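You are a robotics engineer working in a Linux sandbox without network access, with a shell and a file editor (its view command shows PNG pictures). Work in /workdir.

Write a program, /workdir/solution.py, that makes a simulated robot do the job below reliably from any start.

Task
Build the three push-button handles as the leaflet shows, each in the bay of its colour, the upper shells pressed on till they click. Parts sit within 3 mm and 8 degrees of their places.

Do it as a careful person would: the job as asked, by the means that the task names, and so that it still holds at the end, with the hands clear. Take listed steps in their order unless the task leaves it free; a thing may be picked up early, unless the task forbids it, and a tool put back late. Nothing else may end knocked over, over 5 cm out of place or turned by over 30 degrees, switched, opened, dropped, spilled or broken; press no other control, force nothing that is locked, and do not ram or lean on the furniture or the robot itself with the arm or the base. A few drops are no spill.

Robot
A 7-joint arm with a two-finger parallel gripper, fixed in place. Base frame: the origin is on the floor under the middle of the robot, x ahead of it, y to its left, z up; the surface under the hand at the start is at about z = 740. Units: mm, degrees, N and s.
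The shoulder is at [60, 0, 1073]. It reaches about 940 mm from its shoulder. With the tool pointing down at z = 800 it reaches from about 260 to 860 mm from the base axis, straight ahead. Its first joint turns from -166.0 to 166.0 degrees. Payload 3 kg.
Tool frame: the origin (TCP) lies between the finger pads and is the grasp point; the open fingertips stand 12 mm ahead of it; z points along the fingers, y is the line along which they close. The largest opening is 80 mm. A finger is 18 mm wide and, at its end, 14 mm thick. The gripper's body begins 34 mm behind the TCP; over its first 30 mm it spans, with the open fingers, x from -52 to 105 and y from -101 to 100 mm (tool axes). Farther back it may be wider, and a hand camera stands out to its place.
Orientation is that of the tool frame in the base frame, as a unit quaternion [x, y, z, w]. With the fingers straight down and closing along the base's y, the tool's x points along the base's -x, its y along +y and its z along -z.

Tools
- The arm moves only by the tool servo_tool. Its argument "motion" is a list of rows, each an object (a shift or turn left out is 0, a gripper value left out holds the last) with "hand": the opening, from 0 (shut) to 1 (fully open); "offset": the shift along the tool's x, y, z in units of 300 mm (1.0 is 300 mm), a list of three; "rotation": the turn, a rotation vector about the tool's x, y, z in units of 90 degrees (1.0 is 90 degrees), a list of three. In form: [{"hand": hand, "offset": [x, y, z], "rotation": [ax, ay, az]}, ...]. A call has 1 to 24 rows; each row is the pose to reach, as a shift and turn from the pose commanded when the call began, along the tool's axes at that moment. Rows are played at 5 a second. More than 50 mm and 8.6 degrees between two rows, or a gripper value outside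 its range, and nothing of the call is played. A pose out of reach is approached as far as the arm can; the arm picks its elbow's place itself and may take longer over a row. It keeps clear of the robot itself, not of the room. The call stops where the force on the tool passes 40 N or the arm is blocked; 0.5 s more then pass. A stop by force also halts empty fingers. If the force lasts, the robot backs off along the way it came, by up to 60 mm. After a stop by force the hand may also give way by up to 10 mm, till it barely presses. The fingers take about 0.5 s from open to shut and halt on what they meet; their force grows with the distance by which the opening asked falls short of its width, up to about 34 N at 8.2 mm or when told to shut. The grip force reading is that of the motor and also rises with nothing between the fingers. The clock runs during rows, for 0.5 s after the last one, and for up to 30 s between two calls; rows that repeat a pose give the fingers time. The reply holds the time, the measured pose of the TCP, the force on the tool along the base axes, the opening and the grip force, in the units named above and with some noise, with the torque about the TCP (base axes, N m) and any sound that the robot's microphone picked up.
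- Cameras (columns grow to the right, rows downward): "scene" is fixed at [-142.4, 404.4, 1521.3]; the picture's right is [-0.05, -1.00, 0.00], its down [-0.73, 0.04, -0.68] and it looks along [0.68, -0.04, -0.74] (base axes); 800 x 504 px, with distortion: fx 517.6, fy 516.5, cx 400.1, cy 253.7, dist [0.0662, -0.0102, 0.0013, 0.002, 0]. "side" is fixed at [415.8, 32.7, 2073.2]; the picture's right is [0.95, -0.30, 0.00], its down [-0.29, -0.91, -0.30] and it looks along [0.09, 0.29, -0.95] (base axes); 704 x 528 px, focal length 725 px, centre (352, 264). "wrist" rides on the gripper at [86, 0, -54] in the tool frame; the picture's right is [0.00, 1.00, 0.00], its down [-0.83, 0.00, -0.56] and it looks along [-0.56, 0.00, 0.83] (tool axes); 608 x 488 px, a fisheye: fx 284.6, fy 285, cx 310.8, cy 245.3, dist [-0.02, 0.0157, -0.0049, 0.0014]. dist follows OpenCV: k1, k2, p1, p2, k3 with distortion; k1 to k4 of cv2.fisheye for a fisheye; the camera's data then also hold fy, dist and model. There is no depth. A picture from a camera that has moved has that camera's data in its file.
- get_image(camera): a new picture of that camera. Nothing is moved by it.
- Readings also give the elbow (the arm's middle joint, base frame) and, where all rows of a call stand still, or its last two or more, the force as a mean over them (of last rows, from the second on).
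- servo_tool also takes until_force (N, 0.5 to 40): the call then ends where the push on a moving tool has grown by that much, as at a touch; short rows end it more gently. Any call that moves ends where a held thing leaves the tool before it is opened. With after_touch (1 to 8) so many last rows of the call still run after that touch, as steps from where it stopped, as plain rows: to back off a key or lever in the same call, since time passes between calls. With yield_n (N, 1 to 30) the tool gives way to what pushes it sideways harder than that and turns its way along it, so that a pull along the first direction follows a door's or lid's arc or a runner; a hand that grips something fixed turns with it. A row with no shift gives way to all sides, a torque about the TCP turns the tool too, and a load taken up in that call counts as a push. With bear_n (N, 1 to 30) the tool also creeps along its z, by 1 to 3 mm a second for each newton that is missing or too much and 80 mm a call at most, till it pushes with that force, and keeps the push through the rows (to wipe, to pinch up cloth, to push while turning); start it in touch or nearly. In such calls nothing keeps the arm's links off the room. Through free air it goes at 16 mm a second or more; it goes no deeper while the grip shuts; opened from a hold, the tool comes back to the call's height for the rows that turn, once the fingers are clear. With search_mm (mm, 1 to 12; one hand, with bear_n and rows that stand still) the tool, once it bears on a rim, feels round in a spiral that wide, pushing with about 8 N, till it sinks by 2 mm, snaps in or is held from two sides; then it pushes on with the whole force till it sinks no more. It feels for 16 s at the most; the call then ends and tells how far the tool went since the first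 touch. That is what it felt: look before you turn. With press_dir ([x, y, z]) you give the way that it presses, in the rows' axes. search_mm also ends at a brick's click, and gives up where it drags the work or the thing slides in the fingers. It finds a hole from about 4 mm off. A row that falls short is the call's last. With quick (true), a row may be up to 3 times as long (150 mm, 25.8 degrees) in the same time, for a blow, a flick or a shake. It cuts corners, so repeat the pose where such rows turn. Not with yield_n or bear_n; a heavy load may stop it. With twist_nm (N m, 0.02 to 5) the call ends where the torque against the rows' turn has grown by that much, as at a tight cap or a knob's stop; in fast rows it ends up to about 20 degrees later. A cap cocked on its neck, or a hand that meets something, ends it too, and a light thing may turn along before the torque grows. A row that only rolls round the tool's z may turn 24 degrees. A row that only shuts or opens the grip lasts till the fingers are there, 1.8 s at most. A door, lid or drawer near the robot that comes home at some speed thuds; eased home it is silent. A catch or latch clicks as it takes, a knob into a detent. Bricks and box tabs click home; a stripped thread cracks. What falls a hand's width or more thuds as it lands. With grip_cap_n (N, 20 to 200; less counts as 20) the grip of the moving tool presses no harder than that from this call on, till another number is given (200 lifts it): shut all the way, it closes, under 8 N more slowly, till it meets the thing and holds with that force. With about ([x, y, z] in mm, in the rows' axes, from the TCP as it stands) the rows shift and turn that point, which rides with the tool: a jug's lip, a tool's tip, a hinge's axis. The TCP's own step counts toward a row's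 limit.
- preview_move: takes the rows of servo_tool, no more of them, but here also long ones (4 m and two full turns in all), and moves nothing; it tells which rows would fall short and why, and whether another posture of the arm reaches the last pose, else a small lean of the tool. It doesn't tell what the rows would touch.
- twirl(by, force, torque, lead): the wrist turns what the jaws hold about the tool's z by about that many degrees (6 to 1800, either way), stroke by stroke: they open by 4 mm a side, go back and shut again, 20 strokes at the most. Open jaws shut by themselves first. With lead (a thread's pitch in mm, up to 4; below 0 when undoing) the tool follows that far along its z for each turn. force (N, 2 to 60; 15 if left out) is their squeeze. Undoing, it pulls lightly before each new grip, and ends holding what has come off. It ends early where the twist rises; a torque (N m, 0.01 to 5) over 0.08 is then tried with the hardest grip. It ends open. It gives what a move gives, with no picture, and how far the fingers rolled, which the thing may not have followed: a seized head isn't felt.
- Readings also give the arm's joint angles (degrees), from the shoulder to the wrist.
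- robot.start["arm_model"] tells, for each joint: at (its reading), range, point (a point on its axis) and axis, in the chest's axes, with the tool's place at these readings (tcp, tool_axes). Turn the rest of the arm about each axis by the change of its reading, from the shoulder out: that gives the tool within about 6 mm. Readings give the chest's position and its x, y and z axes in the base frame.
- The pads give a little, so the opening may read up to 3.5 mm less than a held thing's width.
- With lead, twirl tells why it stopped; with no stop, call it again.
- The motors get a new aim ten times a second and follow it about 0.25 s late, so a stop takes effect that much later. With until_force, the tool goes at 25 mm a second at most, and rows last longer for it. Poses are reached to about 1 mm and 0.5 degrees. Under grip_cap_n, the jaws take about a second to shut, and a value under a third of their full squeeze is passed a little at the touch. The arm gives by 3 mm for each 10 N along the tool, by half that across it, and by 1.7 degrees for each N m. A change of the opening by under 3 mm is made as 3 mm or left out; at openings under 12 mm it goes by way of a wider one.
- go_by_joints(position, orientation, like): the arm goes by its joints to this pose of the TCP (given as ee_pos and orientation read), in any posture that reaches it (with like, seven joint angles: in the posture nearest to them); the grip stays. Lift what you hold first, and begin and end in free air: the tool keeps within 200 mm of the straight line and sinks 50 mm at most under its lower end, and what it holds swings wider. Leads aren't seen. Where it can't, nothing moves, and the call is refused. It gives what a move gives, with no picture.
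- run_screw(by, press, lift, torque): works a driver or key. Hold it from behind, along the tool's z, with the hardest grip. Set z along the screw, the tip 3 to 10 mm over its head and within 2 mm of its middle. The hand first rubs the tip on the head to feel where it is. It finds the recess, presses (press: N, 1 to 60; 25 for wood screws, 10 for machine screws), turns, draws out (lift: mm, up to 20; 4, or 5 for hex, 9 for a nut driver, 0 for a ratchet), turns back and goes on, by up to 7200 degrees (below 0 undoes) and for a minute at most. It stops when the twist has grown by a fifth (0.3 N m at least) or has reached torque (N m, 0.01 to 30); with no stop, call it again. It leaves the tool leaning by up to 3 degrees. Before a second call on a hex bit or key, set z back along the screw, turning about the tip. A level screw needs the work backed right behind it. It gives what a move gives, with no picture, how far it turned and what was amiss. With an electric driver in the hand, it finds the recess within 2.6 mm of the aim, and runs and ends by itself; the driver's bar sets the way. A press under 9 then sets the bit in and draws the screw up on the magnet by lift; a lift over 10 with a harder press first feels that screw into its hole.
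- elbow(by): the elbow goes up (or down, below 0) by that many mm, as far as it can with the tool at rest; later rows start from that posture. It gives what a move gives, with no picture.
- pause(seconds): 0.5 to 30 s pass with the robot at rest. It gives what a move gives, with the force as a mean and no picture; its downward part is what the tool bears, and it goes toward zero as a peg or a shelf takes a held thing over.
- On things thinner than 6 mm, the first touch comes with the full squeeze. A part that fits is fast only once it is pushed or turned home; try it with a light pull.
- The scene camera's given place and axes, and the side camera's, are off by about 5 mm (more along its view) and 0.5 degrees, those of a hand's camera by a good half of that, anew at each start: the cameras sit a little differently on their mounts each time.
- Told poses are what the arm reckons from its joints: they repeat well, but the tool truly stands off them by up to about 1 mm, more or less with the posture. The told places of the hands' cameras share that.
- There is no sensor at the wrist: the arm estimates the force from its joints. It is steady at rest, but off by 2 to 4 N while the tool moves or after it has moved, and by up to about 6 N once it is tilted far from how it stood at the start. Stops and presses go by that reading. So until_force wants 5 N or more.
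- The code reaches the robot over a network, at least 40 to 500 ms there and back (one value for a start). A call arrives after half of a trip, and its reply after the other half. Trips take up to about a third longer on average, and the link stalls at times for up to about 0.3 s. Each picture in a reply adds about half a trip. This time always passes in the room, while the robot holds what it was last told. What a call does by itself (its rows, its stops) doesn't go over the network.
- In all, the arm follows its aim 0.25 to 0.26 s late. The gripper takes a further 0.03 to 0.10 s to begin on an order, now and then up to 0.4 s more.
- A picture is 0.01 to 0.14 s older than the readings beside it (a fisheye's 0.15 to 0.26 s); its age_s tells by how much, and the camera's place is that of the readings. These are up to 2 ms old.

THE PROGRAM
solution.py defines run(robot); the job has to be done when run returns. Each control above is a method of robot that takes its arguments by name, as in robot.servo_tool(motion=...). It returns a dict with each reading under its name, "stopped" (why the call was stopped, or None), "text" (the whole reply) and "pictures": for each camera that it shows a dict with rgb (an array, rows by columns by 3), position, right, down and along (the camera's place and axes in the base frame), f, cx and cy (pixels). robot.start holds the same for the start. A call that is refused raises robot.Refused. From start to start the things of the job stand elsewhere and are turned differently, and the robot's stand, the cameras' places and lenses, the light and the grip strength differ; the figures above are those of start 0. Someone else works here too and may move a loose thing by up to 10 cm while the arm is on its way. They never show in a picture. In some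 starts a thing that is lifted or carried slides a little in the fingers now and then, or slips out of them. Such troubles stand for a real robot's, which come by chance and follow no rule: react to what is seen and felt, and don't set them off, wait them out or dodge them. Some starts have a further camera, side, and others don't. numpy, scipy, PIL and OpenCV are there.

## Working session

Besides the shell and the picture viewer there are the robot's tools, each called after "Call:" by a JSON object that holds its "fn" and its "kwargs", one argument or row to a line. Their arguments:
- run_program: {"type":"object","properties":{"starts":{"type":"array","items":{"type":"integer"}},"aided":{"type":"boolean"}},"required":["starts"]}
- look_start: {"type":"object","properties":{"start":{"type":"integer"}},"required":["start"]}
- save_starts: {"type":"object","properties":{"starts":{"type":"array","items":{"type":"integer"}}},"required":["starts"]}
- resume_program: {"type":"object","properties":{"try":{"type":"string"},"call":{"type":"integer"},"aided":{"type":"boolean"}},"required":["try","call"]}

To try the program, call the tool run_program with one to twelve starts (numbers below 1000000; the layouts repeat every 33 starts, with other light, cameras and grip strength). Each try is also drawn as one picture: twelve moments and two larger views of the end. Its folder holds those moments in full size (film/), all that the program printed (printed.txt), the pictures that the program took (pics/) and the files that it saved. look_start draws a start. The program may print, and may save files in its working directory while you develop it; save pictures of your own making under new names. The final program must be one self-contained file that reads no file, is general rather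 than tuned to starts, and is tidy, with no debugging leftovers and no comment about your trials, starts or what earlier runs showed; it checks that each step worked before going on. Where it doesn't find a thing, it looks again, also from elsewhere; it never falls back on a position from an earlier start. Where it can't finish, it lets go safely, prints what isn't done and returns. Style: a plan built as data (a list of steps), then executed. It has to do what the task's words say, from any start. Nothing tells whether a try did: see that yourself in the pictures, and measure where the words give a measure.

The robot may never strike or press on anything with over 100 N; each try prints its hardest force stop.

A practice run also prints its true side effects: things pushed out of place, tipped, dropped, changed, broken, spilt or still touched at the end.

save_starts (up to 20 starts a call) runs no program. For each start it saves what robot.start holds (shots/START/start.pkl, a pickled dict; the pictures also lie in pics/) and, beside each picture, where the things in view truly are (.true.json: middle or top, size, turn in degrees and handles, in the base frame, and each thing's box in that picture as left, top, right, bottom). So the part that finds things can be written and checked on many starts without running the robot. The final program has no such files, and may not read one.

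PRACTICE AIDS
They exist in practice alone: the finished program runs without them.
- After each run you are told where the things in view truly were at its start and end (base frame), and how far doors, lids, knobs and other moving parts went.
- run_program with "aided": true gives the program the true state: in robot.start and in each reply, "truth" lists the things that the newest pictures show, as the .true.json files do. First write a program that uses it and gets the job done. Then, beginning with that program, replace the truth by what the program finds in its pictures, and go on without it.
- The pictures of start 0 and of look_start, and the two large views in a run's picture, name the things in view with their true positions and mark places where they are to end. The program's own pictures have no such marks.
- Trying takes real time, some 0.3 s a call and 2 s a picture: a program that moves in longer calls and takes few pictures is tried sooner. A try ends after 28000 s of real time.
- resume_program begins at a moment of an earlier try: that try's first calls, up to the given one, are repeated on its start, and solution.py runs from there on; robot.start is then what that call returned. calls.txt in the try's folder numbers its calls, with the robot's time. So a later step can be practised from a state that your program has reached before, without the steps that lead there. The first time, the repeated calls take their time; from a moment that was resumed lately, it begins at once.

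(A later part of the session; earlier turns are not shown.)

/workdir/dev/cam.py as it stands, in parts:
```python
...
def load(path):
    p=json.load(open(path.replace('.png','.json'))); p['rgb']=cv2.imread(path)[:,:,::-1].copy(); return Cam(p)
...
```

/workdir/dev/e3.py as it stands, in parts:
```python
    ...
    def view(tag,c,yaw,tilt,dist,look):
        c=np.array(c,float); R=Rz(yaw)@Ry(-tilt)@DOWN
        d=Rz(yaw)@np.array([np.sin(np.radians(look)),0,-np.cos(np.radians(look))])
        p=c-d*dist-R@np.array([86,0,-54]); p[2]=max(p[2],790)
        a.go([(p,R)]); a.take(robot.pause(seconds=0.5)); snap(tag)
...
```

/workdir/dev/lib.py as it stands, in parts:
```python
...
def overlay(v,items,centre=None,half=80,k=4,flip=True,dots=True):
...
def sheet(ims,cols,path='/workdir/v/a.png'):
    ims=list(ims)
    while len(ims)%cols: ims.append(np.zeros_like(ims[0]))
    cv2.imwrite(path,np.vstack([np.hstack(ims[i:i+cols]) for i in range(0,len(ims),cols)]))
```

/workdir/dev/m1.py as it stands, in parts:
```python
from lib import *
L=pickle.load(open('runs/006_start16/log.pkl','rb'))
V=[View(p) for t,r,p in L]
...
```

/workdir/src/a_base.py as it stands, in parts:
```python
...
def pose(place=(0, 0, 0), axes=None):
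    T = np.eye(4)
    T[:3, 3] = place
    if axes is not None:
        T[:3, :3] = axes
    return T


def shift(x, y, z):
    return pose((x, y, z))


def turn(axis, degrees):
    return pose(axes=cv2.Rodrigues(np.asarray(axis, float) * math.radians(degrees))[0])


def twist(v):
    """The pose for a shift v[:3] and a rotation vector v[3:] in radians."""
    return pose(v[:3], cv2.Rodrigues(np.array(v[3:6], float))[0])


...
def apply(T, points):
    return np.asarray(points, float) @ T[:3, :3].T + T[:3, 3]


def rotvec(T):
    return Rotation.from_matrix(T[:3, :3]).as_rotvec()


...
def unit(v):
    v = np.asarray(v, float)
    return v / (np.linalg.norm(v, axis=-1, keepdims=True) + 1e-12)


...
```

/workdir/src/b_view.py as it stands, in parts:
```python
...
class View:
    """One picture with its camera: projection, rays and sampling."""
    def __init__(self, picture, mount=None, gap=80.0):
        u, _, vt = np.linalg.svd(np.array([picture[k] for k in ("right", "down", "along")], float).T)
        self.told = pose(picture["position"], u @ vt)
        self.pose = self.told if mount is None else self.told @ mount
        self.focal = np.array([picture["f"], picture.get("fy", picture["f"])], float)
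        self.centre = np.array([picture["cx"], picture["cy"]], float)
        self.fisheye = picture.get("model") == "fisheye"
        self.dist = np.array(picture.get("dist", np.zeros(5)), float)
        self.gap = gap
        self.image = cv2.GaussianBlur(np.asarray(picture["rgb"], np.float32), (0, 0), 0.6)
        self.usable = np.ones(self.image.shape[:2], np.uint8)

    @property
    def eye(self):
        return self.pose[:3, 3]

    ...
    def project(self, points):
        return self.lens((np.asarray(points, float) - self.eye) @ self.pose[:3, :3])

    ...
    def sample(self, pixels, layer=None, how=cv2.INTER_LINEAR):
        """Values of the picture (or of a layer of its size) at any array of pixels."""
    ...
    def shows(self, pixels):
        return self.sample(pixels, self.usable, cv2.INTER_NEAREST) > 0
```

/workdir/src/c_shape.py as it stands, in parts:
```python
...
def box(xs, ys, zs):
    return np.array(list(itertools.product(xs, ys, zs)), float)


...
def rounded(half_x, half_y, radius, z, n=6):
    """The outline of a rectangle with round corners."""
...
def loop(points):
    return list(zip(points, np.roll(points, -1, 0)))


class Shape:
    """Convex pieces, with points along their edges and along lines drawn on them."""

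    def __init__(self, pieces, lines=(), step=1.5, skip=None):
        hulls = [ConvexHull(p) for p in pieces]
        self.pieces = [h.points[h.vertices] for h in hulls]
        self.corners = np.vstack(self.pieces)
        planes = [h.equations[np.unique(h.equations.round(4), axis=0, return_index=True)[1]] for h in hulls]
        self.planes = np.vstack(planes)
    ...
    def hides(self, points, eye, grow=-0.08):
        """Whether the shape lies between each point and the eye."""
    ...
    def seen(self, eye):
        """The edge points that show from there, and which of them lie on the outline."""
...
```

View /workdir/v/a.png

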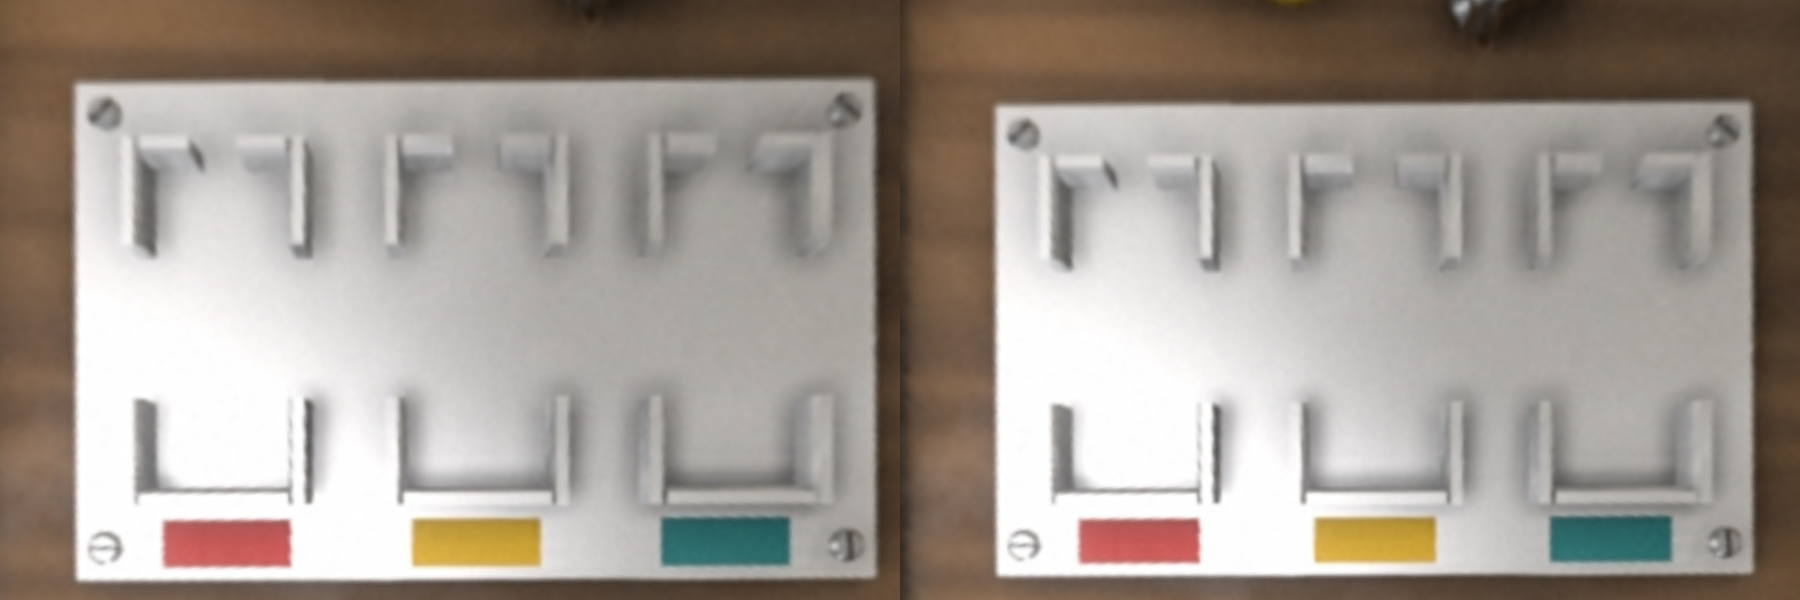

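```bash
cd /workdir && python3 - <<'EOF'
s=open('src/b_view.py').read()
s=s.replace("""        self.usable = np.ones(self.image.shape[:2], np.uint8)
""","""        self.usable = np.ones(self.image.shape[:2], np.uint8)
        level = cv2.GaussianBlur(self.image.mean(2), (0, 0), 1.5)[..., None] + 30
        gx, gy = (cv2.Scharr(self.image, cv2.CV_32F, *d) / (32 * level) for d in ((1, 0), (0, 1)))
        self.tensor = np.stack([(gx * gx).mean(2), (gx * gy).mean(2), (gy * gy).mean(2)], -1)
""")
open('src/b_view.py','w').write(s)
EOF
cat > src/e_fit.py <<'EOF'
# ---------------------------------------------------------------- fitting shapes to the edges in pictures


class Match:
    """The edges of a shape at pose T, each paired with the likeliest edge of the picture."""

    def __init__(self, view, shape, T, reach, blockers=()):
        index, outline = shape.seen(apply(inv(T), view.eye))
        points = apply(T, shape.points[index])
        pixels = view.project(points)
        keep = view.shows(pixels)
        for other, where in blockers:
            back = inv(where)
            keep &= ~other.hides(apply(back, points), apply(back, view.eye), 0.3)
        self.index, self.outline, self.points, pixels = index[keep], outline[keep], points[keep], pixels[keep]
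        slopes = (view.project(self.points[:, None] + 0.1 * np.eye(3)) - pixels[:, None]) / 0.1
        tangent = np.einsum("ni,nij->nj", shape.along[self.index] @ T[:3, :3].T, slopes)
        self.length = np.linalg.norm(tangent, axis=1) * shape.length[self.index]
        n = unit(tangent[:, ::-1] * (1, -1))
        self.slope = np.einsum("nij,nj->ni", slopes, n)
        steps = np.arange(-math.ceil(reach) - 1, math.ceil(reach) + 2)
        tensor = view.sample(pixels[:, None] + steps[:, None] * n[:, None], view.tensor)
        across = np.einsum("nsk,nk->ns", tensor, np.c_[n[:, 0] ** 2, 2 * n[:, 0] * n[:, 1], n[:, 1] ** 2])
        straight = (across / (tensor[..., 0] + tensor[..., 2] + 1e-7))[:, 1:-1]
        g = np.sqrt(np.maximum(across, 0))
        before, here, after = g[:, :-2], g[:, 1:-1], g[:, 2:]
        offset = steps[1:-1] + np.clip((after - before) / (2 * (2 * here - before - after) + 1e-7), -0.5, 0.5)
        quality = ((here >= before) & (here > after)) * straight ** 2 * here ** 2 / (here ** 2 + 0.018 ** 2)
        best = (quality * here ** 0.35 * np.exp(-(offset / reach) ** 2)).argmax(1)
        rows = np.arange(len(best))
        self.offset, self.quality = offset[rows, best], quality[rows, best]
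        self.weight = self.length * self.quality / (1 + (self.offset / (0.4 * reach)) ** 2) ** 1.5
        self.hit = self.quality * np.exp(-0.5 * (self.offset / 0.8) ** 2)

    def rows(self, T):
        """How the offsets change when the shape shifts along and turns about the axes of T."""
        return np.c_[self.slope @ T[:3, :3], np.cross(self.points - T[:3, 3], self.slope) @ T[:3, :3]]

EOF
cat > dev/measure.py <<'EOF'
from lib import *
def joint(V,items,mount,reaches,cal=True,perview=False):
    # items: list of [shape,T,view indices]
    for reach in reaches:
        n=6+6*len(items); H=np.eye(n)*1e-3; b=np.zeros(n)
        if not cal: H[:6,:6]+=np.eye(6)*1e14
        for v in V: v.pose=v.told@mount
        for k,(sh,T,idx) in enumerate(items):
            for i in idx:
                m=Match(V[i],sh,T,reach); J=np.zeros((len(m.offset),n)); J[:,:6]=-m.rows(V[i].pose); J[:,6+6*k:12+6*k]=m.rows(T)
                H+=J.T@(J*m.weight[:,None]); b+=J.T@(m.weight*m.offset)
        d=np.linalg.solve(H,b); mount=mount@twist(d[:6])
        for k,it in enumerate(items): it[1]=it[1]@twist(d[6+6*k:12+6*k])
    for v in V: v.pose=v.told@mount
    return mount
def perview(v,sh,T,reaches=(2,1.5,1.5,1.2),prior=1.):
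    P0=v.pose.copy(); x=np.zeros(6)
    for reach in reaches:
        m=Match(v,sh,T,reach); J=-m.rows(v.pose); W=np.diag([1,1,1,3e5,3e5,3e5])*prior
        x=x+np.linalg.solve(J.T@(J*m.weight[:,None])+W,J.T@(m.weight*m.offset)-W@x); v.pose=P0@twist(x)
    return v.eye-P0[:3,3],np.degrees(P0[:3,:3]@x[3:]),(m.hit*m.length).sum()/m.length.sum()
def edges(V,sh,T,reach=2.,minlen=3,sel=None):
    acc={}
    for v in V:
        m=Match(v,sh,T,reach); g=m.slope@T[:3,:3]
        for e in np.unique(sh.edge[m.index]):
            k=sh.edge[m.index]==e; a=acc.setdefault(e,[np.zeros((3,3)),np.zeros(3),0,0])
            a[0]+=g[k].T@(g[k]*m.weight[k,None]); a[1]+=g[k].T@(m.weight[k]*m.offset[k]); a[2]+=m.weight[k].sum(); a[3]+=m.length[k].sum()
    for e,a in sorted(acc.items()):
        k=sh.edge==e
        if sh.length[k].sum()>=minlen and a[2]>15 and (sel is None or sel(sh.points[k].mean(0))):
            print(sh.points[k].mean(0),'xyz'[np.abs(sh.along[k][0]).argmax()],'d',np.linalg.solve(a[0]+np.eye(3)*3,a[1]),'q %.2f w %d'%(a[2]/a[3],a[2]))
def handmask(v):
    v.usable[:]=1; v.usable[305:,:]=0; v.usable[305:430,235:385]=1
    yy,xx=np.mgrid[:488,:608]; v.usable[np.hypot(xx-311,yy-245)>295]=0
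EOF
cat > dev/m2.py <<'EOF'
from measure import *
L=pickle.load(open('runs/006_start16/log.pkl','rb'))
V=[View(p) for t,r,p in L[:18]]
for v in V: handmask(v)
def jig(walls,X0=2.5,W=17.8,LL=39.8,H=9,TH=3.5,S=16):
    P=[box((-62,62),(-100,100),(-8,0))]; lines=[]
    for y in (62,0,-62):
        lines.append((loop(np.array([[-58.5,y-16,0],[-46.5,y-16,0],[-46.5,y+16,0],[-58.5,y+16,0]])),Z))
        if walls:
            for s in (1,-1):
                for e in (1,-1): P.append(box((X0+e*S,X0+e*(LL+TH)),(y+s*W,y+s*(W+TH)),(0,H)))
                P.append(box((X0+LL,X0+LL+TH),(y+s*6,y+s*W),(0,H)))
            P.append(box((X0-LL,X0-LL-TH),(y-W,y+W),(0,H)))
    return Shape(P,lines,step=2,skip=lambda p:p[:,2]<-1)
sh=jig(False)
it=[[sh,shift(648-7.5,-69-6.3,748),range(18)]]
mount=joint(V,[[sh,it[0][1],range(10)]],np.eye(4),[],cal=True)
it[0][2]=range(10); mount=joint(V,it,mount,[10,10,8,8,6,4,3,2,2])
it[0][2]=range(18); mount=joint(V,it,mount,[4,3,2,2,1.5,1.5])
T=it[0][1]; print(mount[:3,3],np.degrees(rotvec(mount)),T[:3,3],np.degrees(rotvec(T)))
edges(V,sh,T)
for i,v in enumerate(V): print(i,*perview(v,sh,T))
edges(V,sh,T)
pickle.dump((mount,T,[v.pose for v in V]),open('dev/cal16.pkl','wb'))
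sh=jig(True)
sheet([overlay(V[i],[(sh,T)],half=130,k=3.5) for i in (12,13,16,2)],2)
EOF
python3 dev/m2.py
```

```text
[ 0.31 -1.24 -0.65] [-0.13 -0.01  0.06] [639.21 -75.18 748.47] [ 0.14 -0.41  0.07]
[-52.5  46.    0. ] x d [-0.    0.17  0.56] q 0.39 w 110
[-46.5  62.    0. ] y d [-0.31  0.    0.21] q 0.38 w 284
[-52.5  78.    0. ] x d [-0.   -0.01  0.25] q 0.65 w 166
[-58.5  62.    0. ] y d [-0.1   0.    0.08] q 0.74 w 537
[-52.5 -16.    0. ] x d [0.   0.2  0.27] q 0.55 w 155
[-46.5   0.    0. ] y d [-0.17 -0.    0.31] q 0.57 w 446
[-52.5  16.    0. ] x d [-0.    0.07  0.31] q 0.66 w 188
[-58.5   0.    0. ] y d [-0.07  0.    0.21] q 0.73 w 575
[-52.5 -78.    0. ] x d [-0.   -0.01  0.12] q 0.75 w 166
[-46.5 -62.    0. ] y d [-0.06 -0.    0.42] q 0.68 w 433
[-52.5 -46.    0. ] x d [ 0.   -0.02  0.02] q 0.83 w 219
[-58.5 -62.    0. ] y d [-0.01 -0.    0.33] q 0.78 w 474
[   0. -100.    0.] x d [ 0.    0.05 -0.12] q 0.68 w 1727
[62.  0.  0.] y d [ 0.35 -0.   -0.32] q 0.61 w 3222
[-62.   0.   0.] y d [ 0.01 -0.   -0.06] q 0.81 w 3485
[  0. 100.   0.] x d [-0.   -0.09 -0.08] q 0.68 w 2175
0 [ 0.04  0.44 -0.45] [-0.12  0.05  0.1 ] 0.8565573079807571
1 [ 0.27  0.07 -0.21] [-0.04  0.1   0.01] 0.9133938267391708
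2 [ 0.5  -0.24 -0.06] [ 0.03  0.14 -0.05] 0.9213772587896611
3 [ 0.18 -0.41 -0.18] [ 0.11  0.16 -0.09] 0.8702111978193657
4 [-0.33 -0.46 -1.08] [ 0.2   0.04 -0.03] 0.8906915521732591
5 [-0.36 -0.39 -1.14] [ 0.17 -0.03 -0.04] 0.8759472313525998
6 [-0.24 -0.25  0.1 ] [ 0.09 -0.13 -0.08] 0.9310097047891697
7 [-0.22  0.   -0.55] [-0.1  -0.09 -0.06] 0.8843139186626257
8 [ 0.09  0.33 -0.46] [-0.08 -0.01  0.09] 0.8548181513887327
9 [ 0.06  0.01 -0.16] [-0.03  0.07  0.01] 0.8877959045963273
10 [ 0.06 -0.37 -0.08] [ 0.12  0.08 -0.05] 0.8971495718109337
11 [ 0.21 -0.27 -0.49] [ 0.04 -0.04 -0.12] 0.9699220850367869
12 [ 0.28 -0.23  0.22] [-0.01  0.1   0.01] 0.8749681033682698
13 [-0.64 -0.04  0.41] [ 0.07 -0.13 -0.04] 0.9849057788468463
14 [0.37 0.15 0.28] [0.02 0.17 0.02] 0.9330633701985026
15 [-1.14 -0.13  0.84] [ 0.09 -0.03 -0.02] 0.9602666081166366
16 [-0.22  0.1   0.12] [ 0.06 -0.1  -0.05] 0.698769966530381
17 [0.37 1.31 0.81] [ 0.02 -0.25  0.13] 0.41098134596908353
[-52.5  46.    0. ] x d [0.   0.21 0.35] q 0.45 w 126
[-46.5  62.    0. ] y d [-0.24 -0.    0.35] q 0.39 w 293
[-52.5  78.    0. ] x d [0.   0.05 0.12] q 0.59 w 152
[-58.5  62.    0. ] y d [-0.05 -0.    0.14] q 0.77 w 562
[-52.5 -16.    0. ] x d [-0.    0.05  0.15] q 0.67 w 191
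[-46.5   0.    0. ] y d [-0.12 -0.    0.43] q 0.57 w 447
[-52.5  16.    0. ] x d [0.   0.02 0.11] q 0.77 w 221
[-58.5   0.    0. ] y d [-0.04 -0.    0.23] q 0.80 w 632
[-52.5 -78.    0. ] x d [ 0.   -0.01  0.3 ] q 0.60 w 132
[-46.5 -62.    0. ] y d [-0.08 -0.    0.57] q 0.65 w 414
[-52.5 -46.    0. ] x d [-0.   -0.17  0.  ] q 0.67 w 177
[-58.5 -62.    0. ] y d [-0.03  0.    0.29] q 0.82 w 500
[   0. -100.    0.] x d [-0.    0.02 -0.08] q 0.77 w 1988
[62.  0.  0.] y d [ 0.13 -0.   -0.09] q 0.81 w 4267
[-62.   0.   0.] y d [ 0.02  0.   -0.08] q 0.89 w 3829
[  0. 100.   0.] x d [ 0.   -0.01 -0.07] q 0.88 w 2818
```

```bash
cd /workdir && cat > dev/m3.py <<'EOF'
from measure import *
L=pickle.load(open('runs/006_start16/log.pkl','rb'))
V=[View(p) for t,r,p in L[:17]]
mount,T,poses=pickle.load(open('dev/cal16.pkl','rb'))
for v,p in zip(V,poses): handmask(v); v.pose=p
def jig(X0=2.5,W=17.8,LL=39.8,H=10,TH=4,S=15,C=1.5,CH=2.5):
    P=[box((-62,62),(-100,100),(-8,0))]; lines=[]
    prof=[(0,0),(0,H-CH),(C,H),(TH,H),(TH,0)]
    for y in (62,0,-62):
        lines.append((loop(np.array([[-58.5,y-16,0.2],[-46.5,y-16,0.2],[-46.5,y+16,0.2],[-58.5,y+16,0.2]])),Z))
        for s in (1,-1):
            for e in (1,-1): P.append([(X0+e*x,y+s*(W+d),z) for d,z in prof for x in (S,LL+TH)])
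            P.append([(X0+LL+d,y+s*w,z) for d,z in prof for w in (6,W+1)])
        P.append([(X0-LL-d,y+w,z) for d,z in prof for w in (-W-1,W+1)])
    return Shape(P,lines,step=1.5,skip=lambda p:p[:,2]<-1)
sh=jig()
edges(V,sh,T,reach=3,sel=lambda p:abs(p[1])<30 and p[2]>0.3)
sheet([overlay(V[i],[(sh,T)],half=110,k=4,centre=apply(T,[x,0,0])) for i,x in ((12,-15),(13,30),(16,10),(2,0))],2)
EOF
python3 dev/m3.py
```

```text
[17.5 21.8  5. ] z d [ 0.23 -0.32  0.  ] q 0.23 w 36
[29.63 17.8   7.5 ] x d [0.   0.78 1.96] q 0.33 w 52
[31.9 19.3 10. ] x d [ 0.   -0.48 -0.22] q 0.35 w 272
[31.9 21.8 10. ] x d [-0.   -0.23  0.04] q 0.44 w 331
[-24.63  17.8    7.5 ] x d [-0.    0.67  1.93] q 0.26 w 45
[-26.9  19.3  10. ] x d [ 0.   -0.58  0.21] q 0.29 w 214
[-26.9  21.8  10. ] x d [ 0.   -0.15  0.41] q 0.20 w 147
[42.3   6.    3.75] z d [-0.32 -0.22 -0.  ] q 0.17 w 20
[43.8 12.4 10. ] y d [-0.21  0.    0.57] q 0.53 w 190
[46.3 12.4 10. ] y d [-0.07  0.    0.21] q 0.15 w 54
[ 17.5  -17.8    3.75] z d [ 0.45  0.1  -0.  ] q 0.25 w 25
[ 17.5 -21.8   5. ] z d [ 0.41 -0.   -0.  ] q 0.25 w 36
[ 29.63 -17.8    7.5 ] x d [ 0.   -0.06  0.69] q 0.47 w 84
[ 31.9 -19.3  10. ] x d [0.   0.35 0.61] q 0.16 w 112
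[ 31.9 -21.8  10. ] x d [ 0.    0.11 -0.02] q 0.57 w 416
[-24.63 -17.8    7.5 ] x d [-0.   -0.34  1.32] q 0.35 w 70
[-26.9 -19.3  10. ] x d [0.   0.58 0.56] q 0.19 w 142
[-26.9 -21.8  10. ] x d [0.   0.16 0.28] q 0.56 w 408
[46.3 -6.   5. ] z d [ 0.18 -0.21  0.  ] q 0.23 w 28
[ 43.8 -12.4  10. ] y d [-0.19 -0.    0.53] q 0.55 w 194
[ 46.3 -12.4  10. ] y d [0.01 0.   0.11] q 0.21 w 71
[-37.3   0.    7.5] y d [-0.03  0.   -0.04] q 0.45 w 144
[-38.8   0.   10. ] y d [-0.12 -0.   -0.28] q 0.33 w 292
[-41.3   0.   10. ] y d [ 0.55  0.   -0.26] q 0.14 w 121
```

View /workdir/v/a.png

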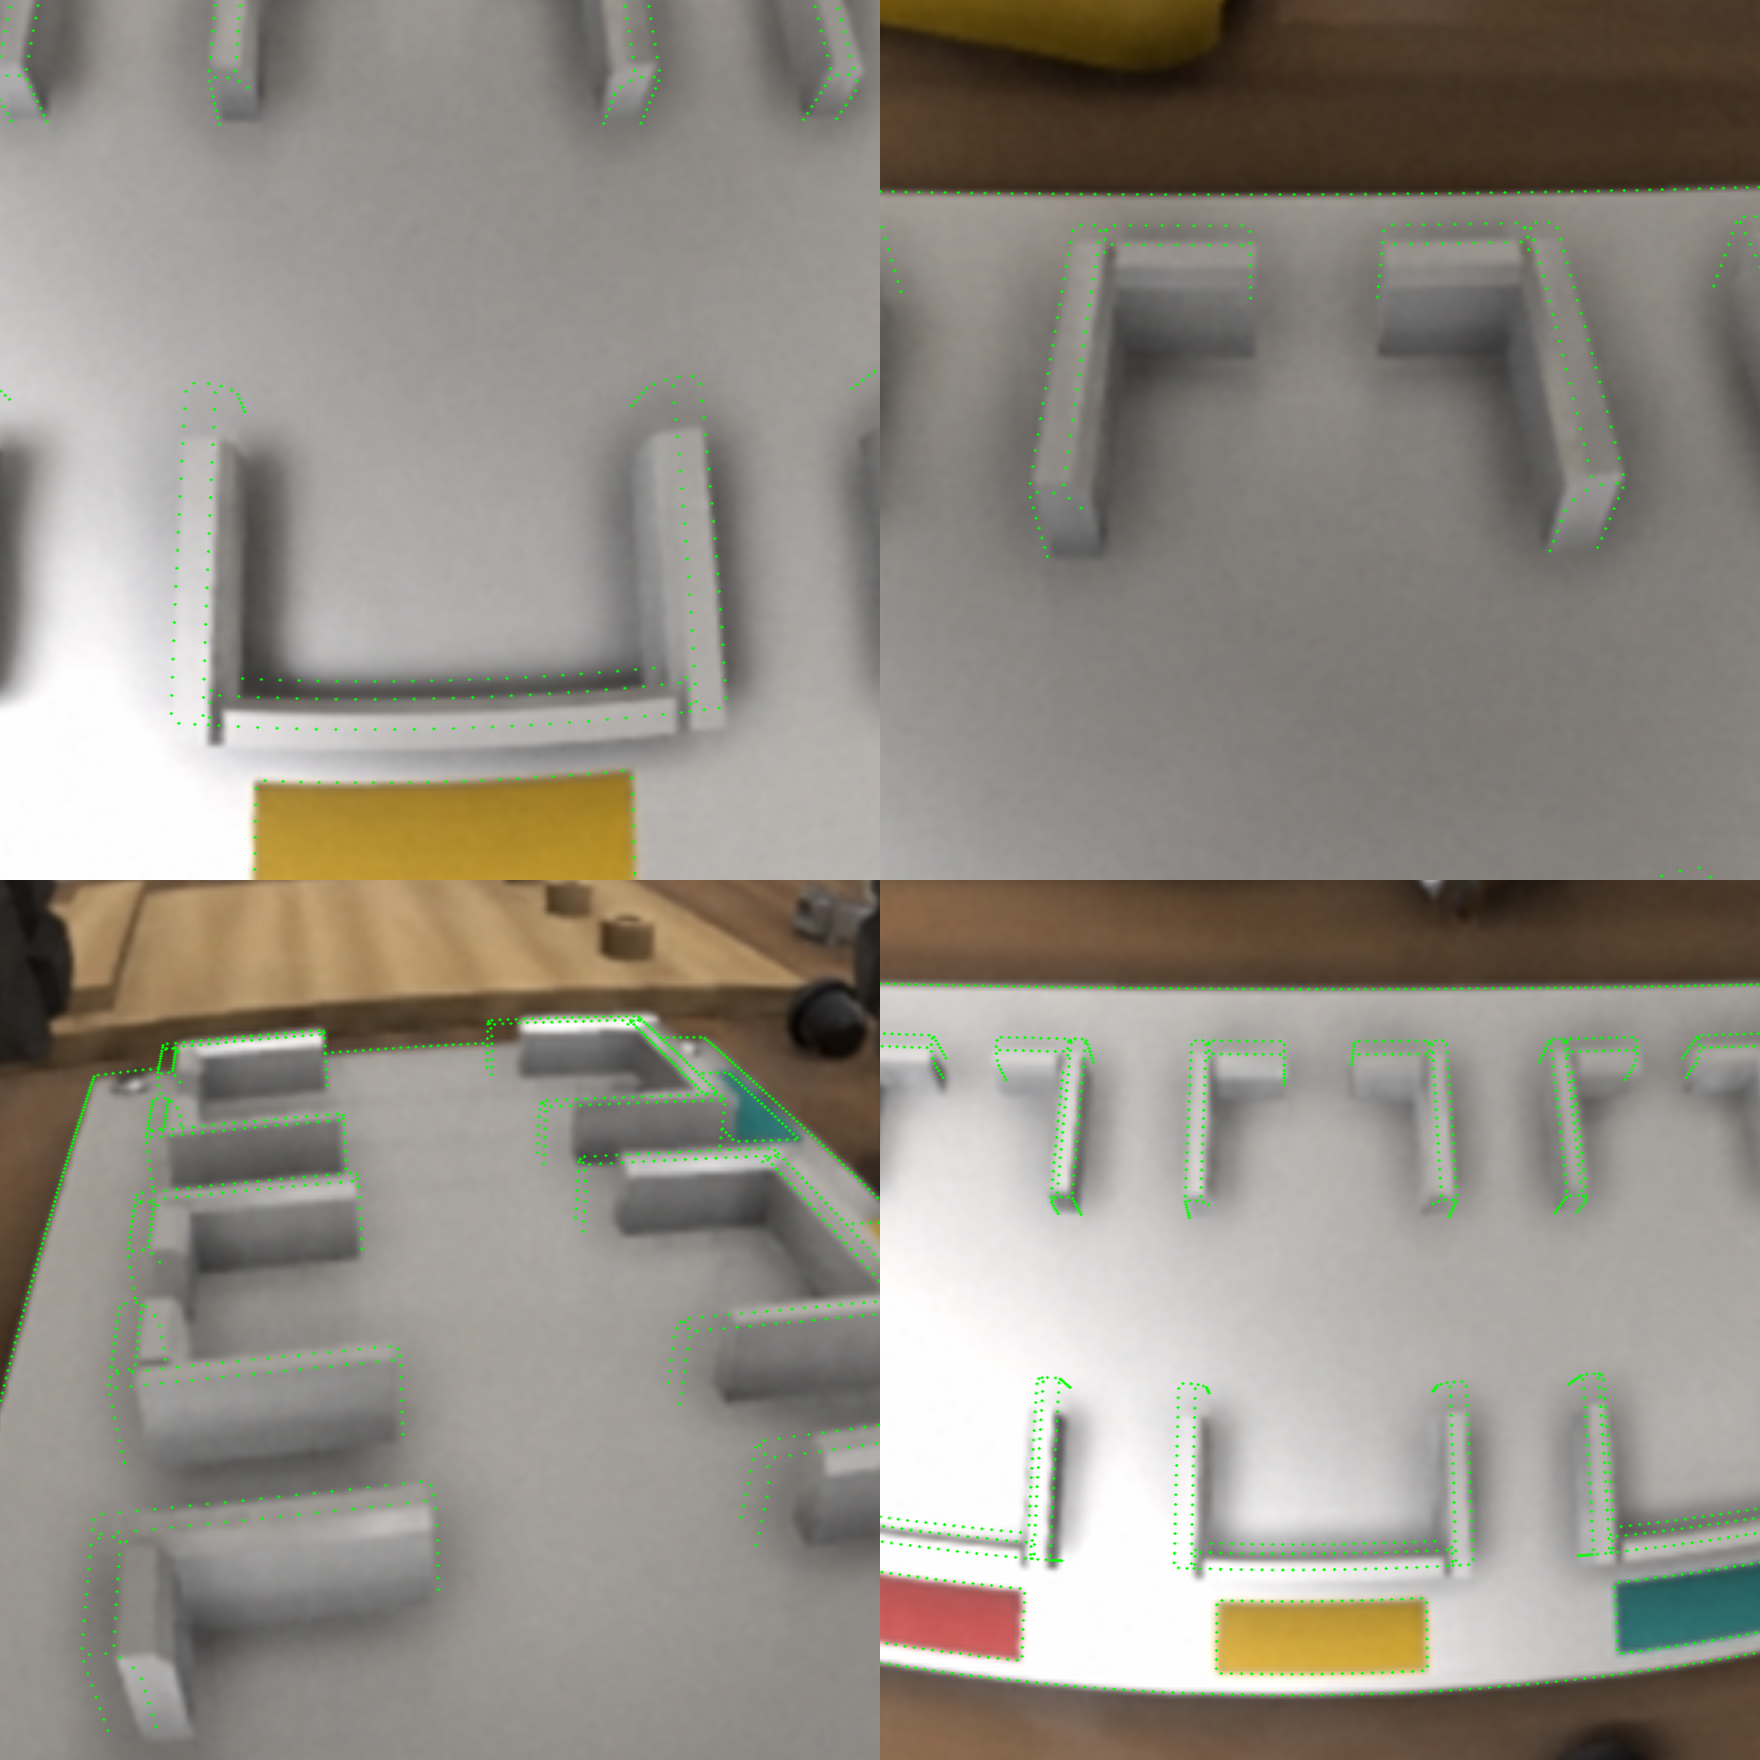

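```bash
cd /workdir && cat > dev/m4.py <<'EOF'
from measure import *
L=pickle.load(open('runs/006_start16/log.pkl','rb'))
mount,T,poses=pickle.load(open('dev/cal16.pkl','rb'))
V=[View(p,mount) for t,r,p in L[:53]]
for v,(t,r,p) in zip(V,L): v.image=p['rgb'].astype('f4')**0.8*3.6
sheet([overlay(V[i],[],half=105,k=3,centre=(474,-38,748)) for i in (18,19,20,22)]+[overlay(V[i],[],half=105,k=3,centre=(683,134,758)) for i in (30,32)],3)
sheet([overlay(V[i],[],half=45,k=5,centre=c) for c,ii in (((508,92,750),(23,24,25,27)),((544,-187,749),(33,34,35,37)),((479,-296,748),(38,39,40,42))) for i in ii],4,'v/b.png')
EOF
python3 dev/m4.py
```

```text
(no output)
```

View /workdir/v/a.png

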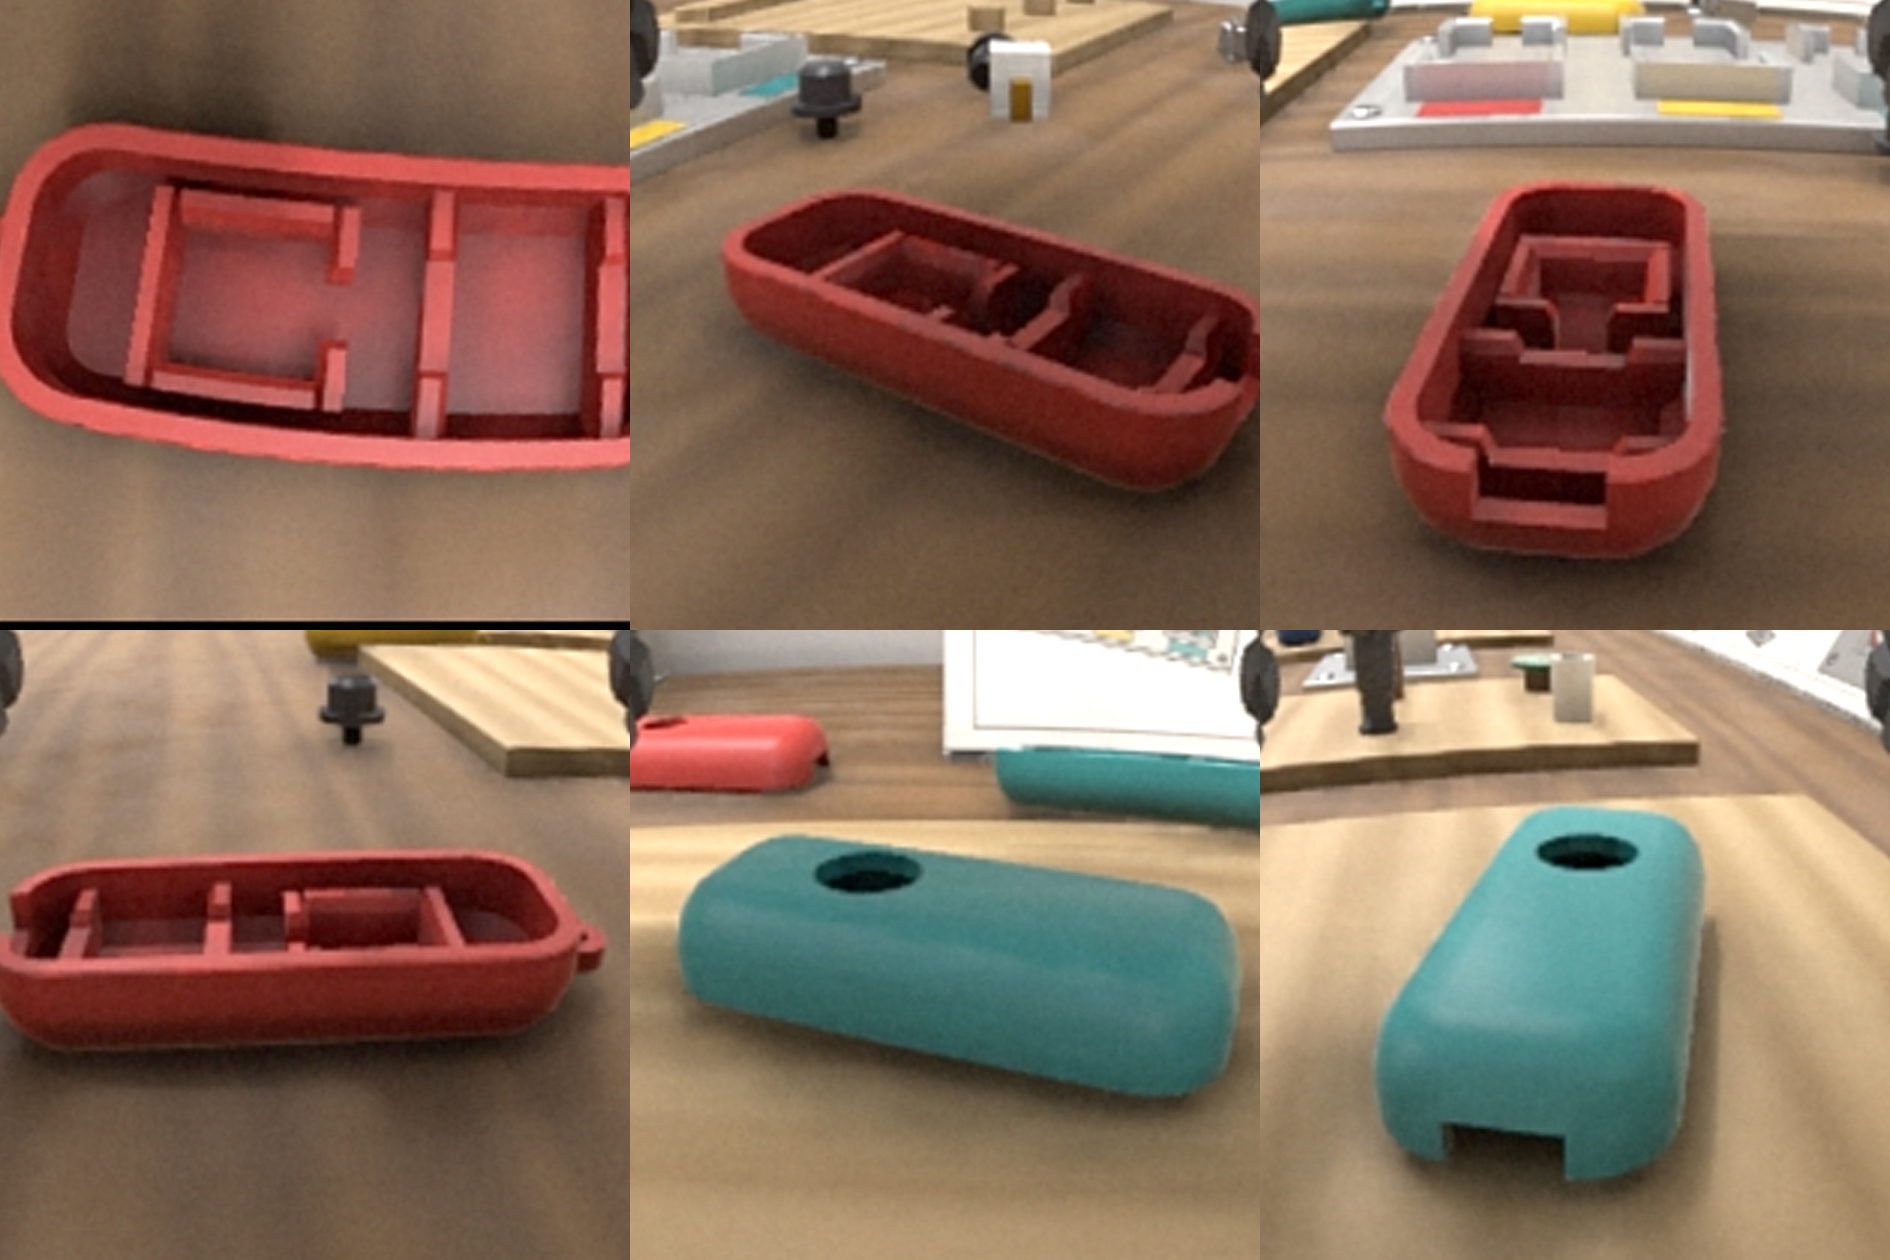

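View /workdir/v/b.png

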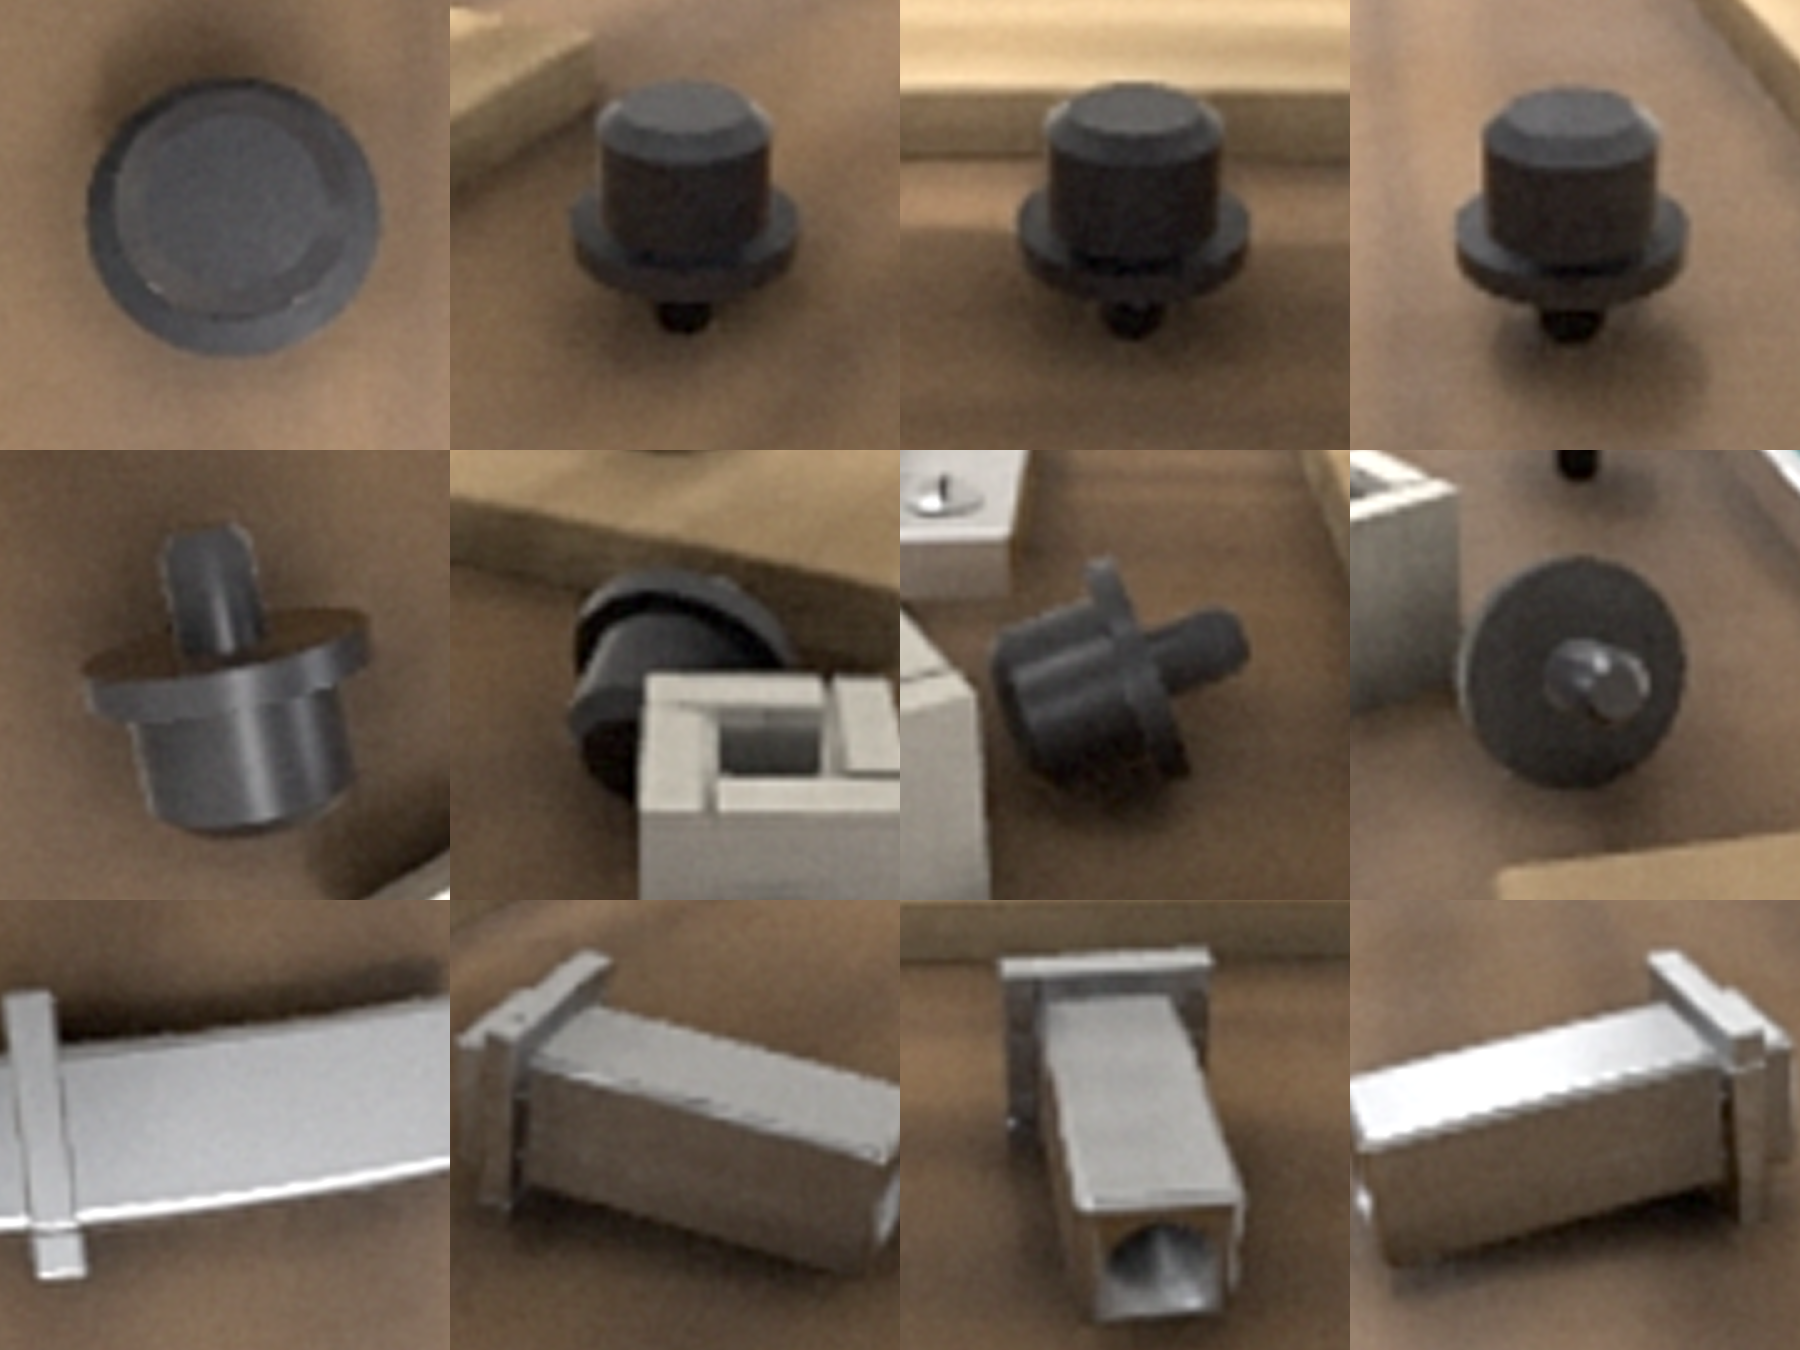

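```bash
cd /workdir && python3 - <<'EOF'
s=open('src/c_shape.py').read()
i=s.index('class Shape')
s=s[:i]+'''class Solid:
    """A union of convex pieces, each given by its corner points."""

    def __init__(self, pieces):
        self.hulls = [ConvexHull(p) for p in pieces]
        self.corners = np.vstack([h.points[h.vertices] for h in self.hulls])
        planes = [h.equations[np.unique(h.equations.round(4), axis=0, return_index=True)[1]] for h in self.hulls]
        self.planes = np.vstack(planes)
        self.first = np.cumsum([0] + [len(p) for p in planes[:-1]])
        self.low, self.high = self.corners.min(0), self.corners.max(0)
        self.middle = (self.low + self.high) / 2
        self.radius = np.linalg.norm(self.corners - self.middle, axis=1).max()

    def depths(self, points):
        """For each point and piece, about how far outside the piece it lies."""
        return np.maximum.reduceat(points @ self.planes[:, :3].T + self.planes[:, 3], self.first, axis=1)

    def distance(self, points):
        return self.depths(points).min(1)

    def hides(self, points, eye, grow=-0.08):
        """Whether the solid lies between each point and the eye."""
        start = points @ self.planes[:, :3].T + self.planes[:, 3] - grow
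        slope = (eye - points) @ self.planes[:, :3].T
        slope[np.abs(slope) < 1e-9] = 1e-9
        t = -start / slope
        enter = np.maximum.reduceat(np.where(slope < 0, t, 0), self.first, axis=1)
        leave = np.minimum.reduceat(np.where(slope > 0, t, 1), self.first, axis=1)
        return (np.maximum(enter, 0) < np.minimum(leave, 1)).any(1)


class Shape(Solid):
    """A solid with points along its edges and along lines drawn on it.

    lines: (segments, the direction they show from); skip: tells which edge points to leave out;
    screens: simpler pieces that stand for the solid in hiding things.
    """

    def __init__(self, pieces, lines=(), step=1.5, skip=None, screens=None):
        super().__init__(pieces)
        self.screen = Solid(screens) if screens else self
        edges = [(a, b, n, n, -1) for segments, n in lines for a, b in segments]
        for owner, h in enumerate(self.hulls):
            for i, corner in itertools.product(range(len(h.simplices)), range(3)):
                j = h.neighbors[i, corner]
                if j > i and h.equations[i, :3] @ h.equations[j, :3] < 0.9999:
                    a, b = h.points[np.delete(h.simplices[i], corner)]
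                    edges.append((a, b, h.equations[i, :3], h.equations[j, :3], owner))
        rows = []
        for number, (a, b, n1, n2, owner) in enumerate(edges):
            a, b = np.asarray(a, float), np.asarray(b, float)
            length = np.linalg.norm(b - a)
            n = max(1, round(length / step))
            rows += [np.r_[a + (b - a) * (k + 0.5) / n, (b - a) / length, n1, n2, length / n, owner, number]
                     for k in range(n)]
        rows = np.array(rows)
        buried = self.depths(rows[:, :3]) < 0.02
        buried[np.arange(len(rows)), rows[:, 13].astype(int)] = False
        drop = buried.any(1) | (skip(rows[:, :3]) if skip else False)
        rows = rows[(rows[:, 13] < 0) | ~drop]
        self.points, self.along, self.left, self.right = (rows[:, i:i + 3] for i in (0, 3, 6, 9))
        self.length, self.edge = rows[:, 12], rows[:, 14].astype(int)
        self.sharp = np.sum(self.left * self.right, 1) < 0.6
        self.sharp[rows[:, 13] < 0] = True

    def seen(self, eye):
        """The edge points that show from there, and which of them lie on the outline."""
        sight = unit(eye - self.points)
        a, b = np.einsum("ij,ij->i", sight, self.left), np.einsum("ij,ij->i", sight, self.right)
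        outline = a * b < 0
        index = np.flatnonzero(outline | (self.sharp & (np.minimum(a, b) > 0.15)))
        index = index[~self.screen.hides(self.points[index], eye)]
        return index, outline[index]

'''
open('src/c_shape.py','w').write(s)
s=open('src/e_fit.py').read()
s=s.replace("other.hides(","other.screen.hides(")
open('src/e_fit.py','w').write(s)
EOF
cat > dev/m5.py <<'EOF'
from measure import *
L=pickle.load(open('runs/006_start16/log.pkl','rb'))
mount,T,poses=pickle.load(open('dev/cal16.pkl','rb'))
V=[View(p,mount) for t,r,p in L[:53]]
def body(R=11,F=6,H=15,up=False):
    a=np.radians([0,22,45,68,90])
    return np.vstack([rounded(39-F*(1-np.sin(t)),17-F*(1-np.sin(t)),R-F*(1-np.sin(t)),F*(1-np.cos(t))) for t in a]+[rounded(39,17,R,H)])
sh=Shape([body()],[(loop(rounded(36,14,8,15)),Z)],screens=[box((-30,30),(-10,10),(0,2))])
T=shift(474,-38,740)@turn(Z,-96+90)@shift(-3.5,0,0)
for a in (0,180):
    T=shift(474,-38,740)@turn(Z,-96+90+a)@shift(-3.5,0,0)
    it=[[sh,T,range(18,23)]]; joint(V,it,mount,[12,10,8,6,4,3,2,2],cal=False); T=it[0][1]
    print(T[:3,3],np.degrees(rotvec(T)),[perview(V[i],sh,T,prior=5)[2] for i in range(18,23)])
    if a==0: T0=T
T=T0
edges(V[18:23],sh,T,minlen=8)
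ims=[]
for i,z in ((21,12),(18,12),(21,15),(20,12)):
    v,u=np.mgrid[0:440,0:960]/10.
    P=apply(T,np.stack([u-48,22-v,0*u+z],-1))
    im=(V[i].sample(V[i].project(P),how=cv2.INTER_CUBIC).clip(0,255)[:,:,0]**0.8*3.6).clip(0,255).astype('u1'); im=cv2.cvtColor(im,cv2.COLOR_GRAY2BGR)
    for x in range(-45,46,5): cv2.line(im,(480+x*10,0),(480+x*10,25),(0,0,255)); cv2.putText(im,str(x),(470+x*10,40),0,0.4,(0,0,255))
    for y in range(-20,21,5): cv2.line(im,(0,220-y*10),(25,220-y*10),(0,0,255))
    ims.append(im)
sheet(ims,2)
pickle.dump((T,[v.pose for v in V]),open('dev/low16.pkl','wb'))
EOF
python3 dev/m5.py
```

```text
[469.59 -38.41 740.16] [ 0.13  0.39 -5.88] [np.float64(0.8515924842624527), np.float64(0.4881842206379653), np.float64(0.48534757658890937), np.float64(0.9256188036195537), np.float64(0.5317200774906446)]
[475.78 -39.05 739.99] [  1.25  -0.2  174.09] [np.float64(0.5635924858209845), np.float64(0.3589120791097046), np.float64(0.37481957570670116), np.float64(0.6438279839725292), np.float64(0.3898382465884107)]
[-0. 14. 15.] x d [ 0.   -0.06  0.02] q 0.75 w 508
[  0. -14.  15.] x d [-0.    0.08  0.07] q 0.73 w 488
[36. -0. 15.] y d [ 0.28  0.   -0.07] q 0.49 w 63
[-38.46  -9.4   10.5 ] z d [0.04 0.23 0.  ] q 0.47 w 19
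[-28.  -17.   10.5] z d [ 0.01  0.07 -0.  ] q 0.72 w 17
[ 0. 17. 15.] x d [-0.    0.02 -0.03] q 0.67 w 450
[ -0. -17.  15.] x d [-0.   -0.01 -0.12] q 0.66 w 445
[39. -0. 15.] y d [ 0.4  -0.   -0.38] q 0.27 w 34
```

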